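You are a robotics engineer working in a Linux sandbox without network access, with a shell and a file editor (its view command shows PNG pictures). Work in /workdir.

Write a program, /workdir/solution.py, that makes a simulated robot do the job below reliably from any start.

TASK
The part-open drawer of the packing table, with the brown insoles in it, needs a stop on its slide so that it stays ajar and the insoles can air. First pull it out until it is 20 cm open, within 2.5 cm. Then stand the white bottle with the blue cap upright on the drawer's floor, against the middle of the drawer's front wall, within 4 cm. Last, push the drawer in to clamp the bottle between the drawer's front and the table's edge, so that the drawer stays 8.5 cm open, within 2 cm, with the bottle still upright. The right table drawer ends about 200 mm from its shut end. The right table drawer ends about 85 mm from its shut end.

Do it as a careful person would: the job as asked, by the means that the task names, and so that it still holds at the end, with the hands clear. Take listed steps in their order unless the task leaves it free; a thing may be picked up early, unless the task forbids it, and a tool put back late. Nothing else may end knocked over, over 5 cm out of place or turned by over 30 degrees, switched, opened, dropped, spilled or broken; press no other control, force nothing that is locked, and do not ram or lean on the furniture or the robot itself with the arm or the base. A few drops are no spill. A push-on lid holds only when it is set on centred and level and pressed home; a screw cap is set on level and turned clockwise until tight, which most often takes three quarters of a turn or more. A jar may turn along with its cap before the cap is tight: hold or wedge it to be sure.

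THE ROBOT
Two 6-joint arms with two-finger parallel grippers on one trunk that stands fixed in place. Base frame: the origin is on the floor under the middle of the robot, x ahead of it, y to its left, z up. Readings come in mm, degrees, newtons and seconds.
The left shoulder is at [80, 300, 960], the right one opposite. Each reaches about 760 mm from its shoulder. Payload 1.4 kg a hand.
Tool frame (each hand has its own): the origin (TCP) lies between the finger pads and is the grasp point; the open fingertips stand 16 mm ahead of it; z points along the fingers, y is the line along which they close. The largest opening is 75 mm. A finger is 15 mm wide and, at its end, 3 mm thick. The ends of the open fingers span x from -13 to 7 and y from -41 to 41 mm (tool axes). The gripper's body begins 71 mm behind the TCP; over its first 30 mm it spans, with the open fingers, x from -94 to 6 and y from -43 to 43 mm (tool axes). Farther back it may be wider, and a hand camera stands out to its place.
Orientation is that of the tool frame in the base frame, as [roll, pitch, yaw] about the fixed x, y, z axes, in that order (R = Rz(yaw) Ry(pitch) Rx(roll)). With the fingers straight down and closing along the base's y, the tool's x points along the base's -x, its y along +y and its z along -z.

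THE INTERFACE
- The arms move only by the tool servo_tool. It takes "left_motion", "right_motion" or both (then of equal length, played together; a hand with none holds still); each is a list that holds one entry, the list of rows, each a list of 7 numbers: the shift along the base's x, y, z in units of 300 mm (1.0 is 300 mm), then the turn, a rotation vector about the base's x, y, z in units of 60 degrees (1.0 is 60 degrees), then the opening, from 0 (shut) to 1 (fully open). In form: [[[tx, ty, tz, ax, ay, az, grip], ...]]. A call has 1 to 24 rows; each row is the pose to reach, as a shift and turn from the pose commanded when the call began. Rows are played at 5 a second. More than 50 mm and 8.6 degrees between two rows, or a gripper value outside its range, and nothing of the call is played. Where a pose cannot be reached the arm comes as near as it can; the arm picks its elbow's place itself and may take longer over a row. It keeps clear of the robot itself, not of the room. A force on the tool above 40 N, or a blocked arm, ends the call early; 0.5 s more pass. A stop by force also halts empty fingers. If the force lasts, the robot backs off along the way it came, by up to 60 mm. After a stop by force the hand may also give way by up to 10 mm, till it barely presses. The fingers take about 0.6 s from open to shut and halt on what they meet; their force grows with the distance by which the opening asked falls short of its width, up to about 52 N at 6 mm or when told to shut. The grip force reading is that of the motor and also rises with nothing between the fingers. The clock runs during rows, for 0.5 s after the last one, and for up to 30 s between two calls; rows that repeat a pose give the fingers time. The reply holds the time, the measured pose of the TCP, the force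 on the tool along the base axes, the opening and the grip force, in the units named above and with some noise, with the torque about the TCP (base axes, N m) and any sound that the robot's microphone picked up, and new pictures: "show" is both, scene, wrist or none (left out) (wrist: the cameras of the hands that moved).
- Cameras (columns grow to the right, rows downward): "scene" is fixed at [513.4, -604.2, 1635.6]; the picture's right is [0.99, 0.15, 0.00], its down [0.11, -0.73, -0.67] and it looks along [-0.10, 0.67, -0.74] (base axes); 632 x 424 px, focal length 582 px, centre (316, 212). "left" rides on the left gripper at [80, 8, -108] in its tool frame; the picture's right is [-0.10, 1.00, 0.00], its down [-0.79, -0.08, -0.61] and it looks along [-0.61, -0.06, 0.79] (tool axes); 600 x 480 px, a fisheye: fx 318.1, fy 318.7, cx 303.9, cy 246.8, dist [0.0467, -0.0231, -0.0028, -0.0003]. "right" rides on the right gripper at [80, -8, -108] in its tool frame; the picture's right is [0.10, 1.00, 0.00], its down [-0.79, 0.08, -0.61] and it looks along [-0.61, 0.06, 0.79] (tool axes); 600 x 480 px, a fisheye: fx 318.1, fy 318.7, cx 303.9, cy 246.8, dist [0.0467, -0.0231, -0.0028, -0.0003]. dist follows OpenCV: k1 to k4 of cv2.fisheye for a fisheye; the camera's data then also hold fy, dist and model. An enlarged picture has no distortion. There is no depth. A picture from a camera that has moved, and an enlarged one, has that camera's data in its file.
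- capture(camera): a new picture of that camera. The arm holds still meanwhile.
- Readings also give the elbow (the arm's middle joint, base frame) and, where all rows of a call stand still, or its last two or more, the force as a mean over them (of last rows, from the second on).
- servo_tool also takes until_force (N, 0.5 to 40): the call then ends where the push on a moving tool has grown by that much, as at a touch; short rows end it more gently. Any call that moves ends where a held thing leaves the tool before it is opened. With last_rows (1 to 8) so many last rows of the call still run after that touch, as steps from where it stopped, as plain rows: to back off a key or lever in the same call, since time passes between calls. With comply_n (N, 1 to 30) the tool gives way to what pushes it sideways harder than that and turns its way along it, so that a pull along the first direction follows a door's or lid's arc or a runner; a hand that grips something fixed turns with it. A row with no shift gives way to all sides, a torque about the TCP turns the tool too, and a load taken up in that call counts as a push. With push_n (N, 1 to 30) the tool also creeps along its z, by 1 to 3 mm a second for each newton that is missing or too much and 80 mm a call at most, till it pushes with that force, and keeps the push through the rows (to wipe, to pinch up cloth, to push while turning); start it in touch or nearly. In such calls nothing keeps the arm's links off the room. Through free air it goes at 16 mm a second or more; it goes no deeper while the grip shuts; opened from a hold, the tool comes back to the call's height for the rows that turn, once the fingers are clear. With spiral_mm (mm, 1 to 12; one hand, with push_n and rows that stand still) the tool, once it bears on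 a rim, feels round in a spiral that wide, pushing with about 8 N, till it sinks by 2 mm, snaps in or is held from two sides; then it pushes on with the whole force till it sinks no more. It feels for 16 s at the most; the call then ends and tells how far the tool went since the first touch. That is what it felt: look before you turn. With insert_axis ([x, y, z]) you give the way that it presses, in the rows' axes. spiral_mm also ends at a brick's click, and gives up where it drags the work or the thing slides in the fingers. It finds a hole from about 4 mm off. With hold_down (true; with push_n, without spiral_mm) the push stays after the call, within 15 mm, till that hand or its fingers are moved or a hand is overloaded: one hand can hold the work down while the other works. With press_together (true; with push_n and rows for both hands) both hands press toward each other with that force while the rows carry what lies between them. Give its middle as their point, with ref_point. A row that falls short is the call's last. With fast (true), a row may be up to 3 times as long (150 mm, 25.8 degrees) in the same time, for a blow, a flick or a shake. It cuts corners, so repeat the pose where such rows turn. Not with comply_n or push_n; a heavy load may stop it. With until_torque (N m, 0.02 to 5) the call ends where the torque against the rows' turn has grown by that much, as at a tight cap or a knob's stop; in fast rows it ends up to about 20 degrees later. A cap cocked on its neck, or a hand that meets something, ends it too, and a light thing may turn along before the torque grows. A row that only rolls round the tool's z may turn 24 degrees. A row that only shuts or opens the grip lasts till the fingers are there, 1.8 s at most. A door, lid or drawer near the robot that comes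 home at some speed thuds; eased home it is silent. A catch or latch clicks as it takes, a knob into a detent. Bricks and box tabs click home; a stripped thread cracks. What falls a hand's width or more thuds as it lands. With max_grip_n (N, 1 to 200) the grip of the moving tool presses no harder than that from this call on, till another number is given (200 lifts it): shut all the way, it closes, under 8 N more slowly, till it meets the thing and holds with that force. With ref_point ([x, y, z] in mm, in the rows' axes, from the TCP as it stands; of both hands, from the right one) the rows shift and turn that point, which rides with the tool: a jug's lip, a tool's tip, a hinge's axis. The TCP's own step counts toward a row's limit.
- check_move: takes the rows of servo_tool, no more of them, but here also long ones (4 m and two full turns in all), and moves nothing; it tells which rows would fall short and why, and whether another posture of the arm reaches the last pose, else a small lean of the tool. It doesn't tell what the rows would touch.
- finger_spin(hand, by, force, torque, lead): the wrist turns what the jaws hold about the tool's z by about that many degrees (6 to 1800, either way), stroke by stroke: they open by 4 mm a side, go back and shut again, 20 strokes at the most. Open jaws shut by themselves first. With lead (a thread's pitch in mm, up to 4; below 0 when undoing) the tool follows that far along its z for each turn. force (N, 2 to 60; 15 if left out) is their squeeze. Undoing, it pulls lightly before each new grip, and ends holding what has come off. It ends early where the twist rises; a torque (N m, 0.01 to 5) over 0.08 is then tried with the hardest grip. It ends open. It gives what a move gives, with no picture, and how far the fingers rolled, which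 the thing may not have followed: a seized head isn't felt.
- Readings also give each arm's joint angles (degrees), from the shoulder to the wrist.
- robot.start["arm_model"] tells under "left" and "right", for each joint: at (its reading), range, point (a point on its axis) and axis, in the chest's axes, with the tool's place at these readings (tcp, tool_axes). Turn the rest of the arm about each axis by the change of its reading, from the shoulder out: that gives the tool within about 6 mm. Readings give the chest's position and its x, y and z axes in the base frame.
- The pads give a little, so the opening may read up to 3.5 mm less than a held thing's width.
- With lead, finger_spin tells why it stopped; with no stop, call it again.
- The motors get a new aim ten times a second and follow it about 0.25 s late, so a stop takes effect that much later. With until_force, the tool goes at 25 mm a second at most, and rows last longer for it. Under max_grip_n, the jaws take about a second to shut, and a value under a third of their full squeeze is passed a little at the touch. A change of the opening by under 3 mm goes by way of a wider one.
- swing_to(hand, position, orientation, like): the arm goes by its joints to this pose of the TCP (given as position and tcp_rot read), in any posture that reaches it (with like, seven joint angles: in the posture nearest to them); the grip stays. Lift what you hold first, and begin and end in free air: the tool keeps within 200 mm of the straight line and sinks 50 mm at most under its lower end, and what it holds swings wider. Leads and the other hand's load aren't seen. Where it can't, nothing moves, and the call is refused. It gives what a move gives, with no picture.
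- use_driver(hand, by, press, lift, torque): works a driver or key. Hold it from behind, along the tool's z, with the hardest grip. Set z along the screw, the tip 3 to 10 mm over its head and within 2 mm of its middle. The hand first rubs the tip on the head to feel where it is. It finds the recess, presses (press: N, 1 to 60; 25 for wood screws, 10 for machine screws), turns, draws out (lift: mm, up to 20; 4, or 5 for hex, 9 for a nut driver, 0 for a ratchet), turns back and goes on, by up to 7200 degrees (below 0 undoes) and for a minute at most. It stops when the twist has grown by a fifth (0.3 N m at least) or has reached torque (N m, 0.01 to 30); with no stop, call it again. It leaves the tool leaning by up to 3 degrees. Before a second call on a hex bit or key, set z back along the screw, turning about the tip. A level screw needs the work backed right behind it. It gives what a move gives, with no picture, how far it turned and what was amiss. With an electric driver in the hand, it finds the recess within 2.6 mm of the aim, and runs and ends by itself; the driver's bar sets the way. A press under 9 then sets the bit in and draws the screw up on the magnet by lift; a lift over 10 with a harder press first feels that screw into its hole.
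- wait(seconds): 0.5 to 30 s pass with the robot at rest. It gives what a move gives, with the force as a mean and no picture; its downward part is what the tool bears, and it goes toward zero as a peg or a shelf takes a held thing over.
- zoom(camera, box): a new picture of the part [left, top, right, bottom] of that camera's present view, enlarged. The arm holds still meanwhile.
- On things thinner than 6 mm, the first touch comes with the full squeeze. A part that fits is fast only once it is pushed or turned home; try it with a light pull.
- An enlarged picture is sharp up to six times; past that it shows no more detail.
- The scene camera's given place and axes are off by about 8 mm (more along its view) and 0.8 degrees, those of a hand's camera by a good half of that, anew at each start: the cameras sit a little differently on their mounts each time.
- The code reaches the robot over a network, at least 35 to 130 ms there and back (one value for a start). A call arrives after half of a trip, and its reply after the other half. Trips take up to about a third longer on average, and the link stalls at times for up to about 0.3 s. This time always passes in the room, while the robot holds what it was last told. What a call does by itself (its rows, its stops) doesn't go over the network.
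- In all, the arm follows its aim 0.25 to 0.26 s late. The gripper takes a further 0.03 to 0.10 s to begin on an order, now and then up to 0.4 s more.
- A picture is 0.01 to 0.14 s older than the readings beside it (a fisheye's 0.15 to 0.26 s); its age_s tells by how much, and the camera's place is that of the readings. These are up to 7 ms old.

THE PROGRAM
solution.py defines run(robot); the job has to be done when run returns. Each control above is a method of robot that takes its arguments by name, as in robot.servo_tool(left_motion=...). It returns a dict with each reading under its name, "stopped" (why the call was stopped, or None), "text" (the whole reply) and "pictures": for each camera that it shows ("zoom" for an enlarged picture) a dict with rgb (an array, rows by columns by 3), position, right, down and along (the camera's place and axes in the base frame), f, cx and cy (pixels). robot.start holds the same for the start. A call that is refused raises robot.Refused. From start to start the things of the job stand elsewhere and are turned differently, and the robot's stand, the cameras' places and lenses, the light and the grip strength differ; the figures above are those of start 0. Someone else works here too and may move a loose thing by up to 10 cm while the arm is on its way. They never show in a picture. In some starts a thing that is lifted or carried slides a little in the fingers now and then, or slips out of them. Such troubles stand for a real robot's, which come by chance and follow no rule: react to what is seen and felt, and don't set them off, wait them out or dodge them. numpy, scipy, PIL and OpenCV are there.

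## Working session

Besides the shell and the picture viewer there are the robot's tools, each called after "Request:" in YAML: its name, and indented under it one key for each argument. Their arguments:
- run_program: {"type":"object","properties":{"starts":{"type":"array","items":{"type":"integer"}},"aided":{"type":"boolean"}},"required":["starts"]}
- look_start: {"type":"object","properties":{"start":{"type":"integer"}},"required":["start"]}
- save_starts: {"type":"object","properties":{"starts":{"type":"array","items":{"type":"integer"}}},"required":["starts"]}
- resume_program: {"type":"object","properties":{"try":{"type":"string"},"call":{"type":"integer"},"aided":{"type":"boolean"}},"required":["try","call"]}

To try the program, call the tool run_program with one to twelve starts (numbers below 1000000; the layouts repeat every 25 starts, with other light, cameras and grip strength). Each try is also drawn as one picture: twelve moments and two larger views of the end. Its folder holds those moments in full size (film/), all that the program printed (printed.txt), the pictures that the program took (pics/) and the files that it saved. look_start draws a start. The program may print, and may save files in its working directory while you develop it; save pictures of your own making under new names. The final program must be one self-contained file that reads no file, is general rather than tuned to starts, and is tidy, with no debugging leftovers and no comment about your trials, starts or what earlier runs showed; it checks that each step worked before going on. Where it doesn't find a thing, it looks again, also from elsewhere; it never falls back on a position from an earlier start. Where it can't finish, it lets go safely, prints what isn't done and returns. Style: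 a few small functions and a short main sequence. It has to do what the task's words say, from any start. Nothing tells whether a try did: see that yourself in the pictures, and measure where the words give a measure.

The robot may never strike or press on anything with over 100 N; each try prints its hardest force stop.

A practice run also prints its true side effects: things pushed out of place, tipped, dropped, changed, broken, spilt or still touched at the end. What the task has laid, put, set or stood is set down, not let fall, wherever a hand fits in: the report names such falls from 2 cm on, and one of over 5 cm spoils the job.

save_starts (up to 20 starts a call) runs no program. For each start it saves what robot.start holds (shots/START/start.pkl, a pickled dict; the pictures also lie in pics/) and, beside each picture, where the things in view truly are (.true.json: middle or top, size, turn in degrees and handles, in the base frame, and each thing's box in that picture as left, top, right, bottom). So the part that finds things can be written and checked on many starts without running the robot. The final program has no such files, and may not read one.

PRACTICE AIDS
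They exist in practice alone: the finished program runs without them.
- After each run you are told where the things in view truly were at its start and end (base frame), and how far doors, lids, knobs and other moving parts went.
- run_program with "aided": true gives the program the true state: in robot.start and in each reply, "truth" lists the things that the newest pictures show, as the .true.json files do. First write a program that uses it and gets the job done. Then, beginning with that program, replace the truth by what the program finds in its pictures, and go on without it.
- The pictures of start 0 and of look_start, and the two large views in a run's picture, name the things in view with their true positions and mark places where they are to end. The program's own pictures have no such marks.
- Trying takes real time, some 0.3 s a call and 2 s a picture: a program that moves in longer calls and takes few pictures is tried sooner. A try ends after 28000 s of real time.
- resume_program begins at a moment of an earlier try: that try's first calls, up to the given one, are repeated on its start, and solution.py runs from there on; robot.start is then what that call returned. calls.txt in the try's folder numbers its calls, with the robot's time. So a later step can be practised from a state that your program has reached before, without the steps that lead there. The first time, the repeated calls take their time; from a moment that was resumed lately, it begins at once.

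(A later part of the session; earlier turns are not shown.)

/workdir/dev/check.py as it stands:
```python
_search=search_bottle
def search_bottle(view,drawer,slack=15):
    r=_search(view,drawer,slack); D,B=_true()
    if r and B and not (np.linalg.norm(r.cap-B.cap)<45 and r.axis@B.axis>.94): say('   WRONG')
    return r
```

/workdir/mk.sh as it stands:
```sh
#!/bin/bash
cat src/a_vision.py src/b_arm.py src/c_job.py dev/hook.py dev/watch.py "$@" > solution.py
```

Request:
run_program:
  starts: [2000,3101,4202,5303,6404,7505,8606,9707,10808,11909,13012,14115]

```text
start 2000: the program ran to its end; ended at 204 s after 113 calls; force stops 0; side effects: none; picture: runs/031_start2000/film.png
truly, at the start (base frame, mm): right table drawer middle [609.0, 30.0, 732.0], slid to 140.0 (shut 0.0, open 340.0); sole wash bottle middle [639.0, -18.0, 919.0], turned -101.0 degrees; right insole middle [645.0, 149.0, 709.0], turned -92.0 degrees; right insole middle [651.0, 151.0, 706.0], turned -89.0 degrees; lid middle [639.0, -18.0, 993.0], turned -101.0 degrees; emergency stop button middle [679.0, -572.0, 929.0], slid to 0.0 (shut 0.0, open 8.0); red stop button middle [679.0, -638.0, 912.0], slid to -0.0 (shut 0.0, open 4.0)
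truly, at the end (base frame, mm): right table drawer middle [550.0, 30.0, 732.0], slid to 198.7 (shut 0.0, open 340.0); sole wash bottle middle [639.0, -18.0, 919.0], turned -101.0 degrees; inside of the right drawer top [624.0, 30.0, 704.0], turned -90.0 degrees; right insole middle [586.0, 149.0, 709.0], turned -92.0 degrees; right insole middle [593.0, 151.0, 706.0], turned -89.0 degrees; lid middle [639.0, -18.0, 993.0], turned -101.0 degrees; emergency stop button middle [679.0, -572.0, 929.0], slid to 0.0 (shut 0.0, open 8.0); left insole middle [694.0, -79.0, 706.0], turned -90.0 degrees; red stop button middle [679.0, -638.0, 912.0], slid to -0.0 (shut 0.0, open 4.0); left insole middle [700.0, 39.0, 706.0], turned -90.0 degrees
truly, parts that move: right table drawer slides from 0 (shut) to 340 (open) mm: 140 at the start, 139.7 to 198.7 on the way, 198.7 at the end; emergency stop button slides from 0 (shut) to 8 (open) mm: 0 at the start, 0 to 0 on the way, 0 at the end; red stop button slides from 0 (shut) to 4 (open) mm: -0 at the start, -0 to -0 on the way, -0 at the end
Not done: the drawer is not clamped on the upright bottle, as the bottle did not stay at the front wall

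start 3101: the program ran to its end; ended at 123 s after 77 calls; force stops 0; side effects: none; picture: runs/031_start3101/film.png
truly, at the start (base frame, mm): right table drawer middle [609.0, -20.0, 732.0], slid to 140.0 (shut 0.0, open 340.0); sole wash bottle middle [638.0, -59.0, 919.0], turned -13.0 degrees; lid middle [638.0, -59.0, 993.0], turned -13.0 degrees; right insole middle [645.0, 99.0, 709.0], turned -92.0 degrees; right insole middle [651.0, 101.0, 706.0], turned -89.0 degrees; emergency stop button middle [679.0, -622.0, 929.0], slid to 0.0 (shut 0.0, open 8.0); left insole middle [752.0, -129.0, 706.0], turned -90.0 degrees
truly, at the end (base frame, mm): right table drawer middle [664.0, -20.0, 732.0], slid to 84.5 (shut 0.0, open 340.0); sole wash bottle middle [571.0, -13.0, 784.0], turned -2.0 degrees; inside of the right drawer top [739.0, -20.0, 704.0], turned -90.0 degrees; lid middle [569.0, -13.0, 858.0], turned -2.0 degrees; right insole middle [700.0, 99.0, 709.0], turned -92.0 degrees; right insole middle [707.0, 101.0, 706.0], turned -89.0 degrees; emergency stop button middle [679.0, -622.0, 929.0], slid to 0.0 (shut 0.0, open 8.0)
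truly, parts that move: right table drawer slides from 0 (shut) to 340 (open) mm: 140 at the start, 84.4 to 202.8 on the way, 84.5 at the end; emergency stop button slides from 0 (shut) to 8 (open) mm: 0 at the start, 0 to 0 on the way, 0 at the end; detector power button slides from 0 (shut) to 3 (open) mm: -0 at the start, -0 to -0 on the way, -0 at the end; small right shoe strap turns from 0 (shut) to 47 (open) degrees: 22 at the start, 22 to 22 on the way, 22 at the end; small right shoe strap root turns from 0 (shut) to 33 (open) degrees: 8 at the start, 8 to 8 on the way, 8 at the end

start 4202: the program ran to its end; ended at 167 s after 107 calls; force stops 0; side effects: wash bottle was dropped, not set down; sole wash bottle was let fall 12 cm into its place; picture: runs/031_start4202/film.png
truly, at the start (base frame, mm): right table drawer middle [609.0, 80.0, 732.0], slid to 140.0 (shut 0.0, open 340.0); sole wash bottle middle [661.0, 36.0, 919.0], turned 149.0 degrees; inside of the right drawer top [683.0, 80.0, 704.0], turned -90.0 degrees; right insole middle [645.0, 199.0, 709.0], turned -92.0 degrees; right insole middle [651.0, 201.0, 706.0], turned -89.0 degrees; emergency stop button middle [679.0, -522.0, 929.0], slid to 0.0 (shut 0.0, open 8.0); lid middle [661.0, 36.0, 993.0], turned 149.0 degrees; red stop button middle [679.0, -588.0, 912.0], slid to -0.0 (shut 0.0, open 4.0); green start button middle [679.0, -636.0, 912.0], slid to -0.0 (shut 0.0, open 4.0)
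truly, at the end (base frame, mm): right table drawer middle [664.0, 80.0, 732.0], slid to 84.7 (shut 0.0, open 340.0); sole wash bottle middle [570.0, 71.0, 783.0], turned 123.0 degrees; lid middle [570.0, 70.0, 858.0], turned 123.0 degrees; emergency stop button middle [679.0, -522.0, 929.0], slid to 0.0 (shut 0.0, open 8.0); right insole middle [700.0, 199.0, 709.0], turned -92.0 degrees; right insole middle [707.0, 201.0, 706.0], turned -89.0 degrees; red stop button middle [679.0, -588.0, 912.0], slid to -0.0 (shut 0.0, open 4.0); green start button middle [679.0, -636.0, 912.0], slid to -0.0 (shut 0.0, open 4.0)
truly, parts that move: right table drawer slides from 0 (shut) to 340 (open) mm: 140 at the start, 84.6 to 199.3 on the way, 84.7 at the end; emergency stop button slides from 0 (shut) to 8 (open) mm: 0 at the start, 0 to 0 on the way, 0 at the end; red stop button slides from 0 (shut) to 4 (open) mm: -0 at the start, -0 to -0 on the way, -0 at the end; green start button slides from 0 (shut) to 4 (open) mm: -0 at the start, -0 to -0 on the way, -0 at the end; detector power button slides from 0 (shut) to 3 (open) mm: -0 at the start, -0 to -0 on the way, -0 at the end; small right shoe strap turns from 0 (shut) to 47 (open) degrees: 22 at the start, 22 to 22 on the way, 22 at the end; small right shoe tongue turns from 0 (shut) to -55 (open) degrees: -50 at the start, -50 to -50 on the way, -50 at the end; small right shoe strap middle turns from 0 (shut) to 43 (open) degrees: 17.9 at the start, 17.9 to 17.9 on the way, 17.9 at the end

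start 5303: the program ran to its end; ended at 123 s after 78 calls; force stops 0; side effects: none; picture: runs/031_start5303/film.png
truly, at the start (base frame, mm): right table drawer middle [659.0, 80.0, 732.0], slid to 140.0 (shut 0.0, open 340.0); sole wash bottle middle [701.0, 23.0, 919.0], turned -157.0 degrees; inside of the right drawer top [733.0, 80.0, 704.0], turned -90.0 degrees; right insole middle [695.0, 199.0, 709.0], turned -92.0 degrees; right insole middle [701.0, 201.0, 706.0], turned -89.0 degrees; emergency stop button middle [729.0, -522.0, 929.0], slid to 0.0 (shut 0.0, open 8.0); lid middle [701.0, 23.0, 993.0], turned -157.0 degrees; red stop button middle [729.0, -588.0, 912.0], slid to -0.0 (shut 0.0, open 4.0)
truly, at the end (base frame, mm): right table drawer middle [714.0, 80.0, 732.0], slid to 84.6 (shut 0.0, open 340.0); sole wash bottle middle [621.0, 79.0, 783.0], turned -147.0 degrees; inside of the right drawer top [788.0, 80.0, 704.0], turned -90.0 degrees; lid middle [619.0, 79.0, 858.0], turned -147.0 degrees; emergency stop button middle [729.0, -522.0, 929.0], slid to 0.0 (shut 0.0, open 8.0); right insole middle [750.0, 199.0, 709.0], turned -92.0 degrees; right insole middle [757.0, 201.0, 706.0], turned -89.0 degrees; red stop button middle [729.0, -588.0, 912.0], slid to -0.0 (shut 0.0, open 4.0)
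truly, parts that move: right table drawer slides from 0 (shut) to 340 (open) mm: 140 at the start, 84.5 to 196.1 on the way, 84.6 at the end; emergency stop button slides from 0 (shut) to 8 (open) mm: 0 at the start, 0 to 0 on the way, 0 at the end; red stop button slides from 0 (shut) to 4 (open) mm: -0 at the start, -0 to -0 on the way, -0 at the end; detector power button slides from 0 (shut) to 3 (open) mm: -0 at the start, -0 to -0 on the way, -0 at the end; small right shoe strap turns from 0 (shut) to 47 (open) degrees: 22 at the start, 22 to 22 on the way, 22 at the end; small right shoe tongue turns from 0 (shut) to -55 (open) degrees: -50 at the start, -50 to -50 on the way, -50 at the end; small right shoe strap middle turns from 0 (shut) to 43 (open) degrees: 17.9 at the start, 17.9 to 17.9 on the way, 17.9 at the end; small right shoe strap root turns from 0 (shut) to 33 (open) degrees: 8 at the start, 8 to 8 on the way, 8 at the end

start 6404: the program ran to its end; ended at 124 s after 76 calls; force stops 0; side effects: none; picture: runs/031_start6404/film.png
truly, at the start (base frame, mm): right table drawer middle [609.0, 30.0, 732.0], slid to 140.0 (shut 0.0, open 340.0); sole wash bottle middle [661.0, -30.0, 919.0], turned -100.0 degrees; right insole middle [645.0, 149.0, 709.0], turned -92.0 degrees; right insole middle [651.0, 151.0, 706.0], turned -89.0 degrees; lid middle [661.0, -30.0, 993.0], turned -100.0 degrees; emergency stop button middle [679.0, -572.0, 929.0], slid to 0.0 (shut 0.0, open 8.0); red stop button middle [679.0, -638.0, 912.0], slid to -0.0 (shut 0.0, open 4.0)
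truly, at the end (base frame, mm): right table drawer middle [664.0, 30.0, 732.0], slid to 84.6 (shut 0.0, open 340.0); sole wash bottle middle [570.0, 35.0, 783.0], turned -85.0 degrees; lid middle [570.0, 35.0, 858.0], turned -85.0 degrees; right insole middle [700.0, 149.0, 709.0], turned -92.0 degrees; right insole middle [707.0, 151.0, 706.0], turned -89.0 degrees; emergency stop button middle [679.0, -572.0, 929.0], slid to 0.0 (shut 0.0, open 8.0); red stop button middle [679.0, -638.0, 912.0], slid to -0.0 (shut 0.0, open 4.0)
truly, parts that move: right table drawer slides from 0 (shut) to 340 (open) mm: 140 at the start, 84.6 to 196.8 on the way, 84.6 at the end; emergency stop button slides from 0 (shut) to 8 (open) mm: 0 at the start, 0 to 0 on the way, 0 at the end; red stop button slides from 0 (shut) to 4 (open) mm: -0 at the start, -0 to -0 on the way, -0 at the end; small right shoe strap turns from 0 (shut) to 47 (open) degrees: 22 at the start, 22 to 22 on the way, 22 at the end; detector power button slides from 0 (shut) to 3 (open) mm: -0 at the start, -0 to -0 on the way, -0 at the end; small right shoe strap root turns from 0 (shut) to 33 (open) degrees: 8 at the start, 8 to 8 on the way, 8 at the end

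start 7505: the program ran to its end; ended at 120 s after 75 calls; force stops 0; side effects: none; picture: runs/031_start7505/film.png
truly, at the start (base frame, mm): right table drawer middle [659.0, 30.0, 732.0], slid to 140.0 (shut 0.0, open 340.0); sole wash bottle middle [694.0, 12.0, 919.0], turned -102.0 degrees; right insole middle [695.0, 149.0, 709.0], turned -92.0 degrees; right insole middle [701.0, 151.0, 706.0], turned -89.0 degrees; lid middle [694.0, 12.0, 993.0], turned -102.0 degrees; emergency stop button middle [729.0, -572.0, 929.0], slid to 0.0 (shut 0.0, open 8.0)
truly, at the end (base frame, mm): right table drawer middle [714.0, 30.0, 732.0], slid to 84.5 (shut 0.0, open 340.0); sole wash bottle middle [621.0, 30.0, 783.0], turned -95.0 degrees; lid middle [619.0, 30.0, 858.0], turned -95.0 degrees; right insole middle [750.0, 149.0, 709.0], turned -92.0 degrees; right insole middle [757.0, 151.0, 706.0], turned -89.0 degrees; emergency stop button middle [729.0, -572.0, 929.0], slid to 0.0 (shut 0.0, open 8.0)
truly, parts that move: right table drawer slides from 0 (shut) to 340 (open) mm: 140 at the start, 84.5 to 198.5 on the way, 84.5 at the end; emergency stop button slides from 0 (shut) to 8 (open) mm: 0 at the start, 0 to 0 on the way, 0 at the end; detector power button slides from 0 (shut) to 3 (open) mm: -0 at the start, -0 to -0 on the way, -0 at the end; small right shoe strap turns from 0 (shut) to 47 (open) degrees: 22 at the start, 22 to 22 on the way, 22 at the end; small right shoe tongue turns from 0 (shut) to -55 (open) degrees: -50 at the start, -50 to -50 on the way, -50 at the end; small right shoe strap middle turns from 0 (shut) to 43 (open) degrees: 17.9 at the start, 17.9 to 17.9 on the way, 17.9 at the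 end; small right shoe strap root turns from 0 (shut) to 33 (open) degrees: 8 at the start, 8 to 8 on the way, 8 at the end

start 8606: the program ran to its end; ended at 127 s after 77 calls; force stops 0; side effects: none; picture: runs/031_start8606/film.png
truly, at the start (base frame, mm): right table drawer middle [609.0, 30.0, 732.0], slid to 140.0 (shut 0.0, open 340.0); sole wash bottle middle [666.0, -31.0, 919.0], turned 71.0 degrees; right insole middle [645.0, 149.0, 709.0], turned -92.0 degrees; right insole middle [651.0, 151.0, 706.0], turned -89.0 degrees; emergency stop button middle [679.0, -572.0, 929.0], slid to 0.0 (shut 0.0, open 8.0); lid middle [666.0, -31.0, 993.0], turned 71.0 degrees; red stop button middle [679.0, -638.0, 912.0], slid to -0.0 (shut 0.0, open 4.0)
truly, at the end (base frame, mm): right table drawer middle [666.0, 30.0, 732.0], slid to 82.8 (shut 0.0, open 340.0); sole wash bottle middle [571.0, 46.0, 783.0], turned 105.0 degrees; inside of the right drawer top [740.0, 30.0, 704.0], turned -90.0 degrees; lid middle [571.0, 46.0, 858.0], turned 105.0 degrees; right insole middle [702.0, 149.0, 709.0], turned -92.0 degrees; emergency stop button middle [679.0, -572.0, 929.0], slid to 0.0 (shut 0.0, open 8.0); right insole middle [709.0, 151.0, 706.0], turned -89.0 degrees; red stop button middle [679.0, -638.0, 912.0], slid to -0.0 (shut 0.0, open 4.0)
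truly, parts that move: right table drawer slides from 0 (shut) to 340 (open) mm: 140 at the start, 82.8 to 200.5 on the way, 82.8 at the end; emergency stop button slides from 0 (shut) to 8 (open) mm: 0 at the start, 0 to 0 on the way, 0 at the end; red stop button slides from 0 (shut) to 4 (open) mm: -0 at the start, -0 to -0 on the way, -0 at the end; detector power button slides from 0 (shut) to 3 (open) mm: -0 at the start, -0 to -0 on the way, -0 at the end; small right shoe strap turns from 0 (shut) to 47 (open) degrees: 22 at the start, 22 to 22 on the way, 22 at the end; small right shoe strap middle turns from 0 (shut) to 43 (open) degrees: 17.9 at the start, 17.9 to 17.9 on the way, 17.9 at the end; small right shoe tongue turns from 0 (shut) to -55 (open) degrees: -50 at the start, -50 to -50 on the way, -50 at the end; small right shoe strap root turns from 0 (shut) to 33 (open) degrees: 8 at the start, 8 to 8 on the way, 8 at the end

start 9707: the program ran to its end; ended at 129 s after 78 calls; force stops 0; side effects: none; picture: runs/031_start9707/film.png
truly, at the start (base frame, mm): right table drawer middle [659.0, 80.0, 732.0], slid to 140.0 (shut 0.0, open 340.0); sole wash bottle middle [692.0, 19.0, 919.0], turned 125.0 degrees; inside of the right drawer top [733.0, 80.0, 704.0], turned -90.0 degrees; right insole middle [695.0, 199.0, 709.0], turned -92.0 degrees; right insole middle [701.0, 201.0, 706.0], turned -89.0 degrees; emergency stop button middle [729.0, -522.0, 929.0], slid to 0.0 (shut 0.0, open 8.0); lid middle [692.0, 19.0, 993.0], turned 125.0 degrees; red stop button middle [729.0, -588.0, 912.0], slid to -0.0 (shut 0.0, open 4.0)
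truly, at the end (base frame, mm): right table drawer middle [716.0, 80.0, 732.0], slid to 82.8 (shut 0.0, open 340.0); sole wash bottle middle [621.0, 78.0, 783.0], turned 135.0 degrees; inside of the right drawer top [790.0, 80.0, 704.0], turned -90.0 degrees; lid middle [620.0, 79.0, 858.0], turned 135.0 degrees; emergency stop button middle [729.0, -522.0, 929.0], slid to 0.0 (shut 0.0, open 8.0); right insole middle [752.0, 199.0, 709.0], turned -92.0 degrees; right insole middle [759.0, 201.0, 706.0], turned -89.0 degrees; red stop button middle [729.0, -588.0, 912.0], slid to -0.0 (shut 0.0, open 4.0)
truly, parts that move: right table drawer slides from 0 (shut) to 340 (open) mm: 140 at the start, 82.8 to 198 on the way, 82.8 at the end; emergency stop button slides from 0 (shut) to 8 (open) mm: 0 at the start, 0 to 0 on the way, 0 at the end; red stop button slides from 0 (shut) to 4 (open) mm: -0 at the start, -0 to -0 on the way, -0 at the end; detector power button slides from 0 (shut) to 3 (open) mm: -0 at the start, -0 to -0 on the way, -0 at the end; small right shoe strap turns from 0 (shut) to 47 (open) degrees: 22 at the start, 22 to 22 on the way, 22 at the end; small right shoe strap middle turns from 0 (shut) to 43 (open) degrees: 17.9 at the start, 17.9 to 17.9 on the way, 17.9 at the end; small right shoe tongue turns from 0 (shut) to -55 (open) degrees: -50 at the start, -50 to -50 on the way, -50 at the end; small right shoe strap root turns from 0 (shut) to 33 (open) degrees: 8 at the start, 8 to 8 on the way, 8 at the end

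start 10808: the program ran to its end; ended at 125 s after 76 calls; force stops 0; side effects: none; picture: runs/031_start10808/film.png
truly, at the start (base frame, mm): right table drawer middle [659.0, 30.0, 732.0], slid to 140.0 (shut 0.0, open 340.0); sole wash bottle middle [717.0, -8.0, 919.0], turned -168.0 degrees; right insole middle [695.0, 149.0, 709.0], turned -92.0 degrees; right insole middle [701.0, 151.0, 706.0], turned -89.0 degrees; emergency stop button middle [729.0, -572.0, 929.0], slid to 0.0 (shut 0.0, open 8.0); lid middle [717.0, -8.0, 993.0], turned -168.0 degrees
truly, at the end (base frame, mm): right table drawer middle [714.0, 30.0, 732.0], slid to 84.6 (shut 0.0, open 340.0); sole wash bottle middle [620.0, 11.0, 783.0], turned -176.0 degrees; lid middle [620.0, 11.0, 858.0], turned -176.0 degrees; right insole middle [750.0, 149.0, 709.0], turned -92.0 degrees; emergency stop button middle [729.0, -572.0, 929.0], slid to 0.0 (shut 0.0, open 8.0); right insole middle [757.0, 151.0, 706.0], turned -89.0 degrees
truly, parts that move: right table drawer slides from 0 (shut) to 340 (open) mm: 140 at the start, 84.5 to 200.9 on the way, 84.6 at the end; emergency stop button slides from 0 (shut) to 8 (open) mm: 0 at the start, 0 to 0 on the way, 0 at the end; detector power button slides from 0 (shut) to 3 (open) mm: -0 at the start, -0 to -0 on the way, -0 at the end

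start 11909: the program ran to its end; ended at 129 s after 79 calls; force stops 0; side effects: none; picture: runs/031_start11909/film.png
truly, at the start (base frame, mm): right table drawer middle [609.0, 30.0, 732.0], slid to 140.0 (shut 0.0, open 340.0); sole wash bottle middle [659.0, -21.0, 919.0], turned 68.0 degrees; inside of the right drawer top [683.0, 30.0, 704.0], turned -90.0 degrees; right insole middle [645.0, 149.0, 709.0], turned -92.0 degrees; right insole middle [651.0, 151.0, 706.0], turned -89.0 degrees; emergency stop button middle [679.0, -572.0, 929.0], slid to 0.0 (shut 0.0, open 8.0); lid middle [659.0, -21.0, 993.0], turned 68.0 degrees; red stop button middle [679.0, -638.0, 912.0], slid to -0.0 (shut 0.0, open 4.0)
truly, at the end (base frame, mm): right table drawer middle [665.0, 30.0, 732.0], slid to 84.1 (shut 0.0, open 340.0); sole wash bottle middle [571.0, 31.0, 784.0], turned 83.0 degrees; inside of the right drawer top [739.0, 30.0, 704.0], turned -90.0 degrees; lid middle [568.0, 31.0, 858.0], turned 83.0 degrees; right insole middle [701.0, 149.0, 709.0], turned -92.0 degrees; right insole middle [707.0, 151.0, 706.0], turned -89.0 degrees; emergency stop button middle [679.0, -572.0, 929.0], slid to 0.0 (shut 0.0, open 8.0); red stop button middle [679.0, -638.0, 912.0], slid to -0.0 (shut 0.0, open 4.0)
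truly, parts that move: right table drawer slides from 0 (shut) to 340 (open) mm: 140 at the start, 84.1 to 199.4 on the way, 84.1 at the end; emergency stop button slides from 0 (shut) to 8 (open) mm: 0 at the start, 0 to 0 on the way, 0 at the end; red stop button slides from 0 (shut) to 4 (open) mm: -0 at the start, -0 to -0 on the way, -0 at the end; small right shoe strap turns from 0 (shut) to 47 (open) degrees: 22 at the start, 22 to 22 on the way, 22 at the end; detector power button slides from 0 (shut) to 3 (open) mm: -0 at the start, -0 to -0 on the way, -0 at the end; small right shoe strap root turns from 0 (shut) to 33 (open) degrees: 8 at the start, 8 to 8 on the way, 8 at the end

start 13012: the program ran to its end; ended at 126 s after 76 calls; force stops 0; side effects: none; picture: runs/031_start13012/film.png
truly, at the start (base frame, mm): right table drawer middle [609.0, 30.0, 732.0], slid to 140.0 (shut 0.0, open 340.0); sole wash bottle middle [666.0, -41.0, 919.0], turned 175.0 degrees; right insole middle [645.0, 149.0, 709.0], turned -92.0 degrees; right insole middle [651.0, 151.0, 706.0], turned -89.0 degrees; emergency stop button middle [679.0, -572.0, 929.0], slid to 0.0 (shut 0.0, open 8.0); lid middle [666.0, -41.0, 993.0], turned 175.0 degrees; red stop button middle [679.0, -638.0, 912.0], slid to -0.0 (shut 0.0, open 4.0)
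truly, at the end (base frame, mm): right table drawer middle [665.0, 30.0, 732.0], slid to 83.9 (shut 0.0, open 340.0); sole wash bottle middle [571.0, 33.0, 783.0], turned -170.0 degrees; inside of the right drawer top [739.0, 30.0, 704.0], turned -90.0 degrees; lid middle [571.0, 33.0, 858.0], turned -170.0 degrees; right insole middle [701.0, 149.0, 709.0], turned -92.0 degrees; right insole middle [708.0, 151.0, 706.0], turned -89.0 degrees; emergency stop button middle [679.0, -572.0, 929.0], slid to 0.0 (shut 0.0, open 8.0); red stop button middle [679.0, -638.0, 912.0], slid to -0.0 (shut 0.0, open 4.0)
truly, parts that move: right table drawer slides from 0 (shut) to 340 (open) mm: 140 at the start, 83.9 to 199.2 on the way, 83.9 at the end; emergency stop button slides from 0 (shut) to 8 (open) mm: 0 at the start, 0 to 0 on the way, 0 at the end; red stop button slides from 0 (shut) to 4 (open) mm: -0 at the start, -0 to -0 on the way, -0 at the end; detector power button slides from 0 (shut) to 3 (open) mm: -0 at the start, -0 to -0 on the way, -0 at the end; small right shoe strap turns from 0 (shut) to 47 (open) degrees: 22 at the start, 22 to 22 on the way, 22 at the end; small right shoe strap root turns from 0 (shut) to 33 (open) degrees: 8 at the start, 8 to 8 on the way, 8 at the end

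start 14115: the program ran to its end; ended at 118 s after 73 calls; force stops 0; side effects: none; picture: runs/031_start14115/film.png
truly, at the start (base frame, mm): right table drawer middle [559.0, 30.0, 732.0], slid to 140.0 (shut 0.0, open 340.0); sole wash bottle middle [616.0, -17.0, 919.0], turned 18.0 degrees; inside of the right drawer top [633.0, 30.0, 704.0], turned -90.0 degrees; right insole middle [595.0, 149.0, 709.0], turned -92.0 degrees; right insole middle [601.0, 151.0, 706.0], turned -89.0 degrees; emergency stop button middle [629.0, -572.0, 929.0], slid to 0.0 (shut 0.0, open 8.0); lid middle [616.0, -17.0, 993.0], turned 18.0 degrees; red stop button middle [629.0, -638.0, 912.0], slid to -0.0 (shut 0.0, open 4.0); left insole middle [702.0, -79.0, 706.0], turned -90.0 degrees; left insole middle [708.0, 39.0, 706.0], turned -90.0 degrees
truly, at the end (base frame, mm): right table drawer middle [614.0, 30.0, 732.0], slid to 84.7 (shut 0.0, open 340.0); sole wash bottle middle [520.0, 37.0, 783.0], turned 28.0 degrees; lid middle [520.0, 37.0, 858.0], turned 28.0 degrees; right insole middle [650.0, 149.0, 709.0], turned -92.0 degrees; right insole middle [657.0, 151.0, 706.0], turned -89.0 degrees; emergency stop button middle [629.0, -572.0, 929.0], slid to 0.0 (shut 0.0, open 8.0); red stop button middle [629.0, -638.0, 912.0], slid to -0.0 (shut 0.0, open 4.0)
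truly, parts that move: right table drawer slides from 0 (shut) to 340 (open) mm: 140 at the start, 84.7 to 198.5 on the way, 84.7 at the end; emergency stop button slides from 0 (shut) to 8 (open) mm: 0 at the start, 0 to 0 on the way, 0 at the end; red stop button slides from 0 (shut) to 4 (open) mm: -0 at the start, -0 to -0 on the way, -0 at the end; detector power button slides from 0 (shut) to 3 (open) mm: -0 at the start, -0 to -0 on the way, -0 at the end
```

```bash
cd /workdir && ./mk.sh dev/check.py && cut -c1-200 runs/031_start4202/calls.txt | sed -n 25,60p
```

```text
25 41.2 s capture
26 44.2 s servo_tool
27 45.1 s servo_tool
28 46.1 s servo_tool
29 46.1 s capture
30 49.1 s servo_tool
31 49.1 s capture
32 51.7 s servo_tool
33 52.6 s servo_tool
34 54.6 s servo_tool
35 55.8 s servo_tool
36 57.0 s servo_tool
37 59.5 s servo_tool
38 61.5 s servo_tool
39 63.0 s servo_tool
40 66.0 s servo_tool
41 67.0 s servo_tool
42 67.0 s capture
43 68.8 s capture
44 69.7 s capture
45 70.5 s capture
46 74.8 s servo_tool
47 75.7 s servo_tool
48 75.8 s capture
49 79.7 s servo_tool
50 79.7 s capture
51 82.7 s servo_tool
52 83.7 s servo_tool
53 83.7 s capture
54 87.0 s servo_tool
55 88.0 s servo_tool
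56 89.0 s servo_tool
57 91.5 s servo_tool
58 92.9 s servo_tool
59 94.1 s servo_tool
60 95.4 s servo_tool
```

Request:
run_program:
  starts: [2000,4202]
  aided: true

```text
start 2000: the program ran to its end; ended at 206 s after 112 calls; force stops 0; side effects: none; picture: runs/032_start2000/film.png
truly, at the start (base frame, mm): right table drawer middle [609.0, 30.0, 732.0], slid to 140.0 (shut 0.0, open 340.0); sole wash bottle middle [639.0, -18.0, 919.0], turned -101.0 degrees; right insole middle [645.0, 149.0, 709.0], turned -92.0 degrees; right insole middle [651.0, 151.0, 706.0], turned -89.0 degrees; lid middle [639.0, -18.0, 993.0], turned -101.0 degrees; emergency stop button middle [679.0, -572.0, 929.0], slid to 0.0 (shut 0.0, open 8.0); red stop button middle [679.0, -638.0, 912.0], slid to -0.0 (shut 0.0, open 4.0)
truly, at the end (base frame, mm): right table drawer middle [550.0, 30.0, 732.0], slid to 198.4 (shut 0.0, open 340.0); sole wash bottle middle [639.0, -18.0, 919.0], turned -101.0 degrees; inside of the right drawer top [625.0, 30.0, 704.0], turned -90.0 degrees; right insole middle [586.0, 149.0, 709.0], turned -92.0 degrees; right insole middle [593.0, 151.0, 706.0], turned -89.0 degrees; lid middle [639.0, -18.0, 993.0], turned -101.0 degrees; emergency stop button middle [679.0, -572.0, 929.0], slid to 0.0 (shut 0.0, open 8.0); left insole middle [694.0, -79.0, 706.0], turned -90.0 degrees; left insole middle [700.0, 39.0, 706.0], turned -90.0 degrees; red stop button middle [679.0, -638.0, 912.0], slid to -0.0 (shut 0.0, open 4.0)
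truly, parts that move: right table drawer slides from 0 (shut) to 340 (open) mm: 140 at the start, 139.6 to 198.4 on the way, 198.4 at the end; emergency stop button slides from 0 (shut) to 8 (open) mm: 0 at the start, 0 to 0 on the way, 0 at the end; red stop button slides from 0 (shut) to 4 (open) mm: -0 at the start, -0 to -0 on the way, -0 at the end
Not done: the drawer is not clamped on the upright bottle, as the bottle did not stay at the front wall

start 4202: the program ran to its end; ended at 165 s after 105 calls; force stops 0; side effects: wash bottle was dropped, not set down; sole wash bottle was let fall 15 cm into its place; picture: runs/032_start4202/film.png
truly, at the start (base frame, mm): right table drawer middle [609.0, 80.0, 732.0], slid to 140.0 (shut 0.0, open 340.0); sole wash bottle middle [661.0, 36.0, 919.0], turned 149.0 degrees; inside of the right drawer top [683.0, 80.0, 704.0], turned -90.0 degrees; right insole middle [645.0, 199.0, 709.0], turned -92.0 degrees; right insole middle [651.0, 201.0, 706.0], turned -89.0 degrees; emergency stop button middle [679.0, -522.0, 929.0], slid to 0.0 (shut 0.0, open 8.0); lid middle [661.0, 36.0, 993.0], turned 149.0 degrees; red stop button middle [679.0, -588.0, 912.0], slid to -0.0 (shut 0.0, open 4.0); green start button middle [679.0, -636.0, 912.0], slid to -0.0 (shut 0.0, open 4.0)
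truly, at the end (base frame, mm): right table drawer middle [664.0, 80.0, 732.0], slid to 84.4 (shut 0.0, open 340.0); sole wash bottle middle [570.0, 70.0, 783.0], turned 127.0 degrees; lid middle [570.0, 70.0, 858.0], turned 127.0 degrees; emergency stop button middle [679.0, -522.0, 929.0], slid to 0.0 (shut 0.0, open 8.0); right insole middle [701.0, 199.0, 709.0], turned -92.0 degrees; right insole middle [707.0, 201.0, 706.0], turned -89.0 degrees; red stop button middle [679.0, -588.0, 912.0], slid to -0.0 (shut 0.0, open 4.0); green start button middle [679.0, -636.0, 912.0], slid to -0.0 (shut 0.0, open 4.0)
truly, parts that move: right table drawer slides from 0 (shut) to 340 (open) mm: 140 at the start, 84.4 to 201.9 on the way, 84.4 at the end; emergency stop button slides from 0 (shut) to 8 (open) mm: 0 at the start, 0 to 0 on the way, 0 at the end; red stop button slides from 0 (shut) to 4 (open) mm: -0 at the start, -0 to -0 on the way, -0 at the end; green start button slides from 0 (shut) to 4 (open) mm: -0 at the start, -0 to -0 on the way, -0 at the end; small right shoe strap turns from 0 (shut) to 47 (open) degrees: 22 at the start, 22 to 22 on the way, 22 at the end; small right shoe tongue turns from 0 (shut) to -55 (open) degrees: -50 at the start, -50 to -50 on the way, -50 at the end; small right shoe strap middle turns from 0 (shut) to 43 (open) degrees: 17.9 at the start, 17.9 to 17.9 on the way, 17.9 at the end; detector power button slides from 0 (shut) to 3 (open) mm: -0 at the start, -0 to -0 on the way, -0 at the end
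```

```bash
cd /workdir && cp keep/clean3.py solution.py; F='s/ t [0-9.]* / /; s/  */ /g'; echo 2000; sed -n '/>> find_bottle/,$p' runs/032_start2000/trace.txt | sed "$F" | cut -c1-190 | head -30; echo 4202;  sed -n '/>> close_in/,/>> line_up/p' runs/032_start4202/trace.txt | sed "$F" | cut -c1-190 | head -80
```

```text
2000
>> find_bottle
20 capture {'camera': 'scene'} B[639.0, -18.0, 919.0] tilt 0 cap[639.0, -18.0, 993.0] open 198.4
 drawer 0.44 [419.9 29.7 700.7 -0.2 199.2] err [-5.1 -0.3 -3.3 -0.2 0.8] fix [ 0.1 -0.1 0.1] 0.6 s
 search_bottle 0.48 cap [213.6 -48.6 291.5] foot [213.8 -49.2 138.5] tilt 0 | true cap [214. -48. 289.] foot [214. -48. 136.] abs err [-5.7 -1.6 -0.8] 0.9 s
>> plan_grasp
 pose ('right', 'yaw', 20, 'dip', 20, 'y_z', 0.0, 'room', 115) 1.1 s
>> close_in
21 R 11 d [132.2 241.3 145.3] [ 12.9 -69.8 17.1] -> [526.3, -60.6, 1035.4] [178.4, 70.2, -161.7] F [0.1, -0.6, 2.4] gap 75.1 0.0 
22 R 2 d [-0.1 2.1 -5.4] [-0.6 0. 0.2] -> [526.8, -58.3, 1029.9] [-179.4, 70.2, -159.4] F [-0.8, 0.4, 0.7] gap 75.1 0.0 
23 capture {'camera': 'right'} B[639.0, -18.0, 919.0] tilt 0 cap[639.0, -18.0, 993.0] open 198.4
 drawer 0.14 None err None fix [ 1.2 -1.8 0.2] 0.8 s
 search_bottle 0.14 None | true cap [214. -48. 289.] foot [214. -48. 136.] abs err None 2.1 s
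24 R 11 d [-132.8 -241.5 -145.2] [-12.8 70.1 -17.3] -> [391.9, -296.2, 880.5] [-179.9, -1.1, -179.5] F [-2.3, 1.1, -0.5] gap 75.1 0.1 
25 R 2 d [ 2.1 -3.6 4.2] [-0.2 -0.4 0. ] -> [395.8, -298.6, 884.1] [-179.7, -0.6, -179.3] F [0.8, -0.3, -0.6] gap 75.1 0.0 
26 capture {'camera': 'scene'} B[639.0, -18.0, 919.0] tilt 0 cap[639.0, -18.0, 993.0] open 198.4
 drawer 0.42 [419.7 36.4 700.9 -0.2 200.8] err [-5.3 6.4 -3.1 -0.2 2.4] fix [ 0.3 -0.1 -0.1] 0.5 s
27 capture {'camera': 'right'} B[639.0, -18.0, 919.0] tilt 0 cap[639.0, -18.0, 993.0] open 198.4
 drawer 0.31 [424.1 28.4 703.5 -0.2 197.8] err [-0.9 -1.6 -0.5 -0.2 -0.6] fix [-1.5 -3.1 1.5] 0.8 s
28 capture {'camera': 'left'} B[639.0, -18.0, 919.0] tilt 0 cap[639.0, -18.0, 993.0] open 198.4
 drawer 0.47 [422.9 29.8 702.5 -0.2 197.8] err [-2.1 -0.2 -1.5 -0.2 -0.6] fix [-1.2 -3.6 -1.2] 0.8 s
>> find_bottle
29 capture {'camera': 'scene'} B[639.0, -18.0, 919.0] tilt 0 cap[639.0, -18.0, 993.0] open 198.4
 drawer 0.42 [419.6 29.3 701.7 -0.2 198.7] err [-5.4 -0.7 -2.3 -0.2 0.3] fix [ 0.1 -0. -0. ] 0.6 s
 search_bottle 0.48 cap [213.5 -48.1 290.5] foot [213.6 -48.7 137.5] tilt 0 | true cap [214. -48. 289.] foot [214. -48. 136.] abs err [-6.1 -1.6 -0.8] 1.2 s
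>> plan_grasp
 pose ('right', 'yaw', 20, 'dip', 20, 'y_z', 0.0, 'room', 114) 1.1 s
>> close_in
30 R 11 d [130. 240. 145.9] [ 13. -69.7 17. ] -> [525.5, -61.8, 1034.1] [179.0, 70.3, -161.0] F [3.2, 1.8, 2.3] gap 75.1 0.1 
31 R 2 d [ 0.3 3.2 -4.1] [-0.4 0.2 0.1] -> [525.7, -59.6, 1027.9] [-179.8, 69.7, -159.8] F [-0.2, -1.3, 0.5] gap 75.1 0.1 
32 capture {'camera': 'right'} B[639.0, -18.0, 919.0] tilt 0 cap[639.0, -18.0, 993.0] open 198.4
4202
>> close_in
21 L 11 d [ 151.6 -233.6 141.9] [-12.3 -69.3 -18. ] -> [549.2, 69.0, 1030.5] [-177.9, 70.0, 161.8] F [1.2, -0.1, 1.2] gap 74.9 0.1 
22 capture {'camera': 'left'} B[661.0, 36.0, 919.0] tilt 0 cap[661.0, 36.0, 993.0] open 201.5
 drawer 0.14 None err None fix [ 1.8 -0.8 -0.8] 0.8 s
 search_bottle 0.39 cap [240.5 -48.3 290.5] foot [233.2 -58.1 138. ] tilt 5 | true cap [239. -44. 289.] foot [239. -44. 136.] abs err [-1.6 -4.7 -0.8] 2.2 s
>> plan_grasp
 pose ('left', 'yaw', -20, 'dip', 20, 'y_z', 0.0, 'room', 102) 0.1 s
23 L 3 d [20.7 -5.1 -7.3] [ 0.7 -0.2 0.2] -> [567.7, 62.9, 1021.1] [179.5, 69.7, 159.3] F [-5.0, 1.6, -0.8] gap 74.9 0.1 
24 L 2 d [2.2 1. 2.1] [-0.3 -0.2 0.2] -> [569.1, 63.3, 1021.7] [179.4, 69.9, 159.4] F [-3.6, 1.9, -1.1] gap 74.9 0.0 
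25 capture {'camera': 'left'} B[661.0, 36.0, 919.0] tilt 0 cap[661.0, 36.0, 993.0] open 201.5
 fit_bottle 0.4 cap [241.6 -44. 290.3] foot [233.9 -53.6 137.8] tilt 5 | true cap [239. -44. 289.] foot [239. -44. 136.] abs err [-0.5 -0.3 -1. ] 1.6 s
26 L 4 d [ 50.5 -12.7 -17.6] [-0.2 -0. 0. ] -> [622.7, 50.0, 1008.2] [179.7, 70.9, 160.2] F [-6.9, 2.5, -1.5] gap 74.9 0.1 
27 L 2 d [-3.1 0.6 -4.1] [ 0.2 0.9 -0.5] -> [620.1, 50.3, 1003.3] [179.8, 69.8, 159.8] F [-1.8, -0.4, 0.2] gap 74.9 0.1 
28 capture {'camera': 'left'} B[661.0, 36.0, 919.0] tilt 0 cap[661.0, 36.0, 993.0] open 201.5
 fit_bottle 0.41 cap [242.3 -41.1 291.2] foot [235.6 -51.1 138.7] tilt 5 | true cap [239. -44. 289.] foot [239. -44. 136.] abs err [ 0.2 2.6 -0. ] 1.5 s
29 L 4 d [ 39.9 -11.3 -13.6] [-0.1 -0.2 0. ] -> [658.8, 40.5, 990.9] [-179.3, 69.8, 160.3] F [-4.1, 1.5, 0.9] gap 74.9 0.1 
30 capture {'camera': 'left'} B[661.0, 36.0, 919.0] tilt 0 cap[661.0, 36.0, 993.0] open 201.5
 fit_bottle 0.39 cap [243.7 -38.2 291.7] foot [238.1 -49.2 139.2] tilt 5 | true cap [239. -44. 289.] foot [239. -44. 136.] abs err [1.6 5.5 0.5] 1.6 s
31 L 2 d [ 2.6 1.4 -0.7] [ 0.2 -0.3 0.4] -> [659.3, 41.3, 987.7] [179.7, 69.6, 159.6] F [-4.6, 2.1, -0.5] gap 74.9 0.0 
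32 L 2 d [2.1 0.6 2.5] [-0.2 -0.3 0.1] -> [661.6, 41.3, 989.2] [179.6, 70.0, 159.7] F [-5.4, 2.7, -0.2] gap 74.9 0.0 
33 L 5 d [0. 0. 0.] [0. 0. 0.] -> [661.9, 41.7, 989.3] [179.8, 70.0, 159.8] F [-5.2, 2.0, 0.8] gap 31.1 51.0 
>> carry_in
34 L 3 d [ 0. 0. 29.9] [0. 0. 0.] -> [655.9, 45.2, 991.5] [179.3, 66.1, 159.2] F [-5.6, 2.5, -3.8] gap 31.1 51.3 
35 L 3 d [ 6. -3.5 27.7] [-1.5 -3.6 0.1] -> [662.4, 42.4, 1013.7] [179.7, 68.9, 159.7] F [-0.8, 0.2, -4.0] gap 31.1 50.7 
36 L 10 d [-173.8 36.3 15.5] [-0.5 -1. -5. ] -> [502.9, 73.9, 1052.2] [-180.0, 73.9, 155.6] F [-3.2, 1.2, -1.2] gap 0.0 39.0 stopped in row 10 (left hand): the held thing left the tool; the 
>> let_go
37 L 5 d [0. 0. 0.] [0. 0. 0.] -> [503.5, 73.4, 1054.3] [-180.0, 74.0, 155.6] F [-2.9, 2.0, -1.4] gap 67.5 0.0 
38 L 5 d [-26.3 11.9 58.3] [0. 0. 0.] -> [478.2, 84.3, 1104.3] [179.5, 73.4, 155.0] F [-0.3, 1.0, -2.3] gap 67.5 0.1 
39 L 12 d [ -80.4 218.5 -219.1] [15.8 72. 21.5] -> [398.6, 302.2, 893.2] [179.7, 1.2, -179.5] F [-4.7, 0.4, -1.2] gap 67.5 0.2 
40 L 2 d [-0.8 0.6 -8. ] [ 0.1 1. -0.4] -> [398.5, 302.7, 887.7] [179.6, 0.6, -179.9] F [-0.9, 0.1, 0.7] gap 67.5 0.1 
41 capture {'camera': 'scene'} B[478.0, 62.0, 773.0] tilt 50 cap[421.0, 62.0, 821.0] open 201.6
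 drawer 0.39 [417.6 69.1 702.7 0.8 201.7] err [ -3.4 -10.9 -1.3 0.8 0.1] fix [ 0.2 -0.2 0.1] 0.6 s
42 capture {'camera': 'right'} B[478.0, 62.0, 773.0] tilt 50 cap[421.0, 62.0, 821.0] open 201.6
 drawer 0.34 [415.7 79.4 703.5 0.7 198.9] err [-5.3 -0.6 -0.5 0.7 -2.7] fix [-0. -2.7 4.1] 0.8 s
43 capture {'camera': 'left'} B[478.0, 62.0, 773.0] tilt 50 cap[421.0, 62.0, 821.0] open 201.6
 drawer 0.46 [423. 78.9 703.1 0.7 200. ] err [ 2. -1.1 -0.9 0.7 -1.6] fix [ 2.9 -0.4 -3.6] 0.8 s
>> find_bottle
44 capture {'camera': 'scene'} B[478.0, 62.0, 773.0] tilt 50 cap[421.0, 62.0, 821.0] open 201.6
 drawer 0.39 [419.2 70. 702.8 0.7 201.6] err [ -1.8 -10. -1.2 0.7 0. ] fix [ 0.3 -0.3 0. ] 0.6 s
 search_bottle 0.37 cap [ -0.9 -18.8 120. ] foot [115.6 -18. 20.8] tilt 50 | true cap [ 0. -18. 117.] foot [117. -18. 18.4] abs err [ -2.5 -10.8 1.8] 1.3 s
>> plan_grasp
 pose ('left', 'yaw', 3, 'dip', 70, 'y_z', 0.01, 'room', 5) 0.7 s
>> close_in
45 L 8 d [ -25.7 -253.3 48.9] [ 0.5 -19. 0.1] -> [368.2, 50.1, 933.4] [179.4, 19.0, 179.9] F [-1.0, 1.2, 0.2] gap 46.5 0.2 
46 L 2 d [ 4.6 -0.7 3.2] [ 0.2 -0.6 0.3] -> [373.3, 48.7, 937.0] [179.4, 19.6, -179.7] F [-3.0, 2.8, -1.9] gap 46.5 0.1 
47 capture {'camera': 'left'} B[478.0, 62.0, 773.0] tilt 50 cap[421.0, 62.0, 821.0] open 201.6
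 drawer 0.58 [419.6 82.5 700.8 0.7 201.2] err [-1.4 2.5 -3.2 0.7 -0.4] fix [ 4. -2.2 -2.5] 0.8 s
 search_bottle 0.34 cap [ 2.3 -18.8 116.1] foot [120.9 -18.9 19.4] tilt 51 | true cap [ 0. -18. 117.] foot [117. -18. 18.4] abs err [ 1.2 1.8 -4. ] 1.7 s
>> plan_grasp
 pose ('left', 'yaw', 3, 'dip', 79, 'y_z', 0.01, 'room', 2) 0.1 s
48 L 3 d [ 24.4 14.1 -20.6] [-0.1 8.8 -0.2] -> [399.4, 63.3, 917.3] [179.1, 11.1, 179.9] F [-4.5, 3.5, -0.5] gap 46.5 0.1 
49 capture {'camera': 'left'} B[478.0, 62.0, 773.0] tilt 50 cap[421.0, 62.0, 821.0] open 201.6
 fit_bottle 0.34 cap [ 0.1 -25.8 113.3] foot [115.5 -26.6 12.8] tilt 49 | true cap [ 0. -18. 117.] foot [117. -18. 18.4] abs err [-1. -5.2 -6.9] 1.6 s
50 L 4 d [ 3.7 -7.1 -42.9] [-0.4 0.3 0.2] -> [406.0, 56.5, 879.4] [179.4, 11.0, -179.8] F [-0.5, 0.4, 1.8] gap 46.5 0.0 
51 L 2 d [-2.9 -0.3 -5. ] [-0.1 0.2 -0.1] -> [402.5, 57.2, 871.9] [179.2, 10.7, -179.8] F [1.9, -0.9, 2.4] gap 46.5 0.0 
52 capture {'camera': 'left'} B[478.0, 62.0, 773.0] tilt 50 cap[421.0, 62.0, 821.0] open 201.6
 fit_bottle 0.34 cap [ -1.1 -24.1 117.1] foot [113.9 -25.2 16.2] tilt 49 | true cap [ 0. -18. 117.] foot [117. -18. 18.4] abs err [-2.2 -3.6 -3.1] 1.6 s
53 L 5 d [ 10.6 1.2 -52.7] [-0.3 -0.1 -0.1] -> [412.9, 55.9, 823.1] [179.4, 11.0, -179.5] F [-0.6, -0.5, 1.4] gap 46.5 0.0 
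54 L 2 d [ 0.2 2.5 -3.9] [-0.1 0.2 -0.4] -> [413.5, 58.2, 820.0] [179.8, 10.6, 179.8] F [1.9, -2.1, 2.9] gap 46.5 0.0 
>> raise_upright
55 L 5 d [0. 0. 0.] [0. 0. 0.] -> [414.0, 56.7, 819.4] [-179.7, 10.8, 179.8] F [2.4, -1.9, 2.4] gap 31.5 5.8 
56 L 4 d [ 7.2 0.2 23.2] [-0. -0.1 -0.1] -> [415.9, 59.8, 831.8] [179.7, 9.9, 179.8] F [-2.6, 1.4, -2.5] gap 31.5 5.4 
57 L 3 d [ 5.3 -2.9 10.8] [-0.6 -1. -0.2] -> [421.4, 57.4, 842.1] [180.0, 10.5, 179.5] F [0.2, -0.2, -1.2] gap 31.5 4.5 
58 L 3 d [15.2 -0.2 16.7] [-0.6 -1.7 -0.8] -> [436.6, 56.3, 859.4] [-179.2, 12.4, 179.1] F [-3.1, 2.3, -2.1] gap 31.1 4.1 
59 L 4 d [22.4 1.5 11.7] [-0.8 -4.4 -3.6] -> [452.1, 61.6, 863.5] [-179.2, 14.7, 175.4] F [-5.8, 2.9, -3.9] gap 31.1 4.3 
60 L 2 d [ 6.9 -3.8 7.6] [-0.8 -2.1 0.1] -> [457.4, 58.9, 864.8] [-178.8, 16.2, 175.5] F [0.1, 0.6, -3.4] gap 31.5 4.9 
61 L 4 d [28.9 -0.5 13.6] [ -2.9 -12.2 -8.3] -> [487.7, 58.3, 878.3] [-177.5, 28.6, 167.5] F [5.2, -2.3, -2.3] gap 30.8 2.0 
62 L 4 d [20.6 0.7 1.8] [ -3.5 -16.2 -11.5] -> [507.5, 59.4, 876.6] [-179.1, 44.1, 154.8] F [5.7, -3.7, -2.9] gap 30.8 1.9 
63 L 5 d [0. 0. 0.] [0. 0. 0.] -> [506.7, 59.9, 875.4] [-179.2, 44.0, 154.7] F [3.0, -2.6, -2.7] gap 30.4 18.7 
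>> carry_in
64 L 2 d [0. 0. 9.7] [0. 0. 0.] -> [505.2, 60.2, 879.9] [-178.9, 43.8, 154.8] F [0.5, -1.1, -4.4] gap 30.4 19.1 
65 L 3 d [-12.2 19.5 15.2] [ 0.1 -0.3 0.1] -> [499.3, 77.0, 904.9] [-178.9, 45.3, 155.0] F [8.2, -4.5, -2.9] gap 30.4 19.0 
66 L 2 d [-6.3 2.7 -9.8] [ 0.7 1.1 -0.1] -> [491.4, 80.7, 894.8] [-179.1, 43.5, 154.8] F [2.9, -2.2, -2.3] gap 30.4 18.8 
67 L 2 d [ 1.6 -1. 0.3] [-0.1 -0.5 -0. ] -> [491.2, 81.1, 893.7] [-179.4, 43.6, 154.6] F [3.7, -1.9, -2.7] gap 30.4 18.9 
>> line_up
```

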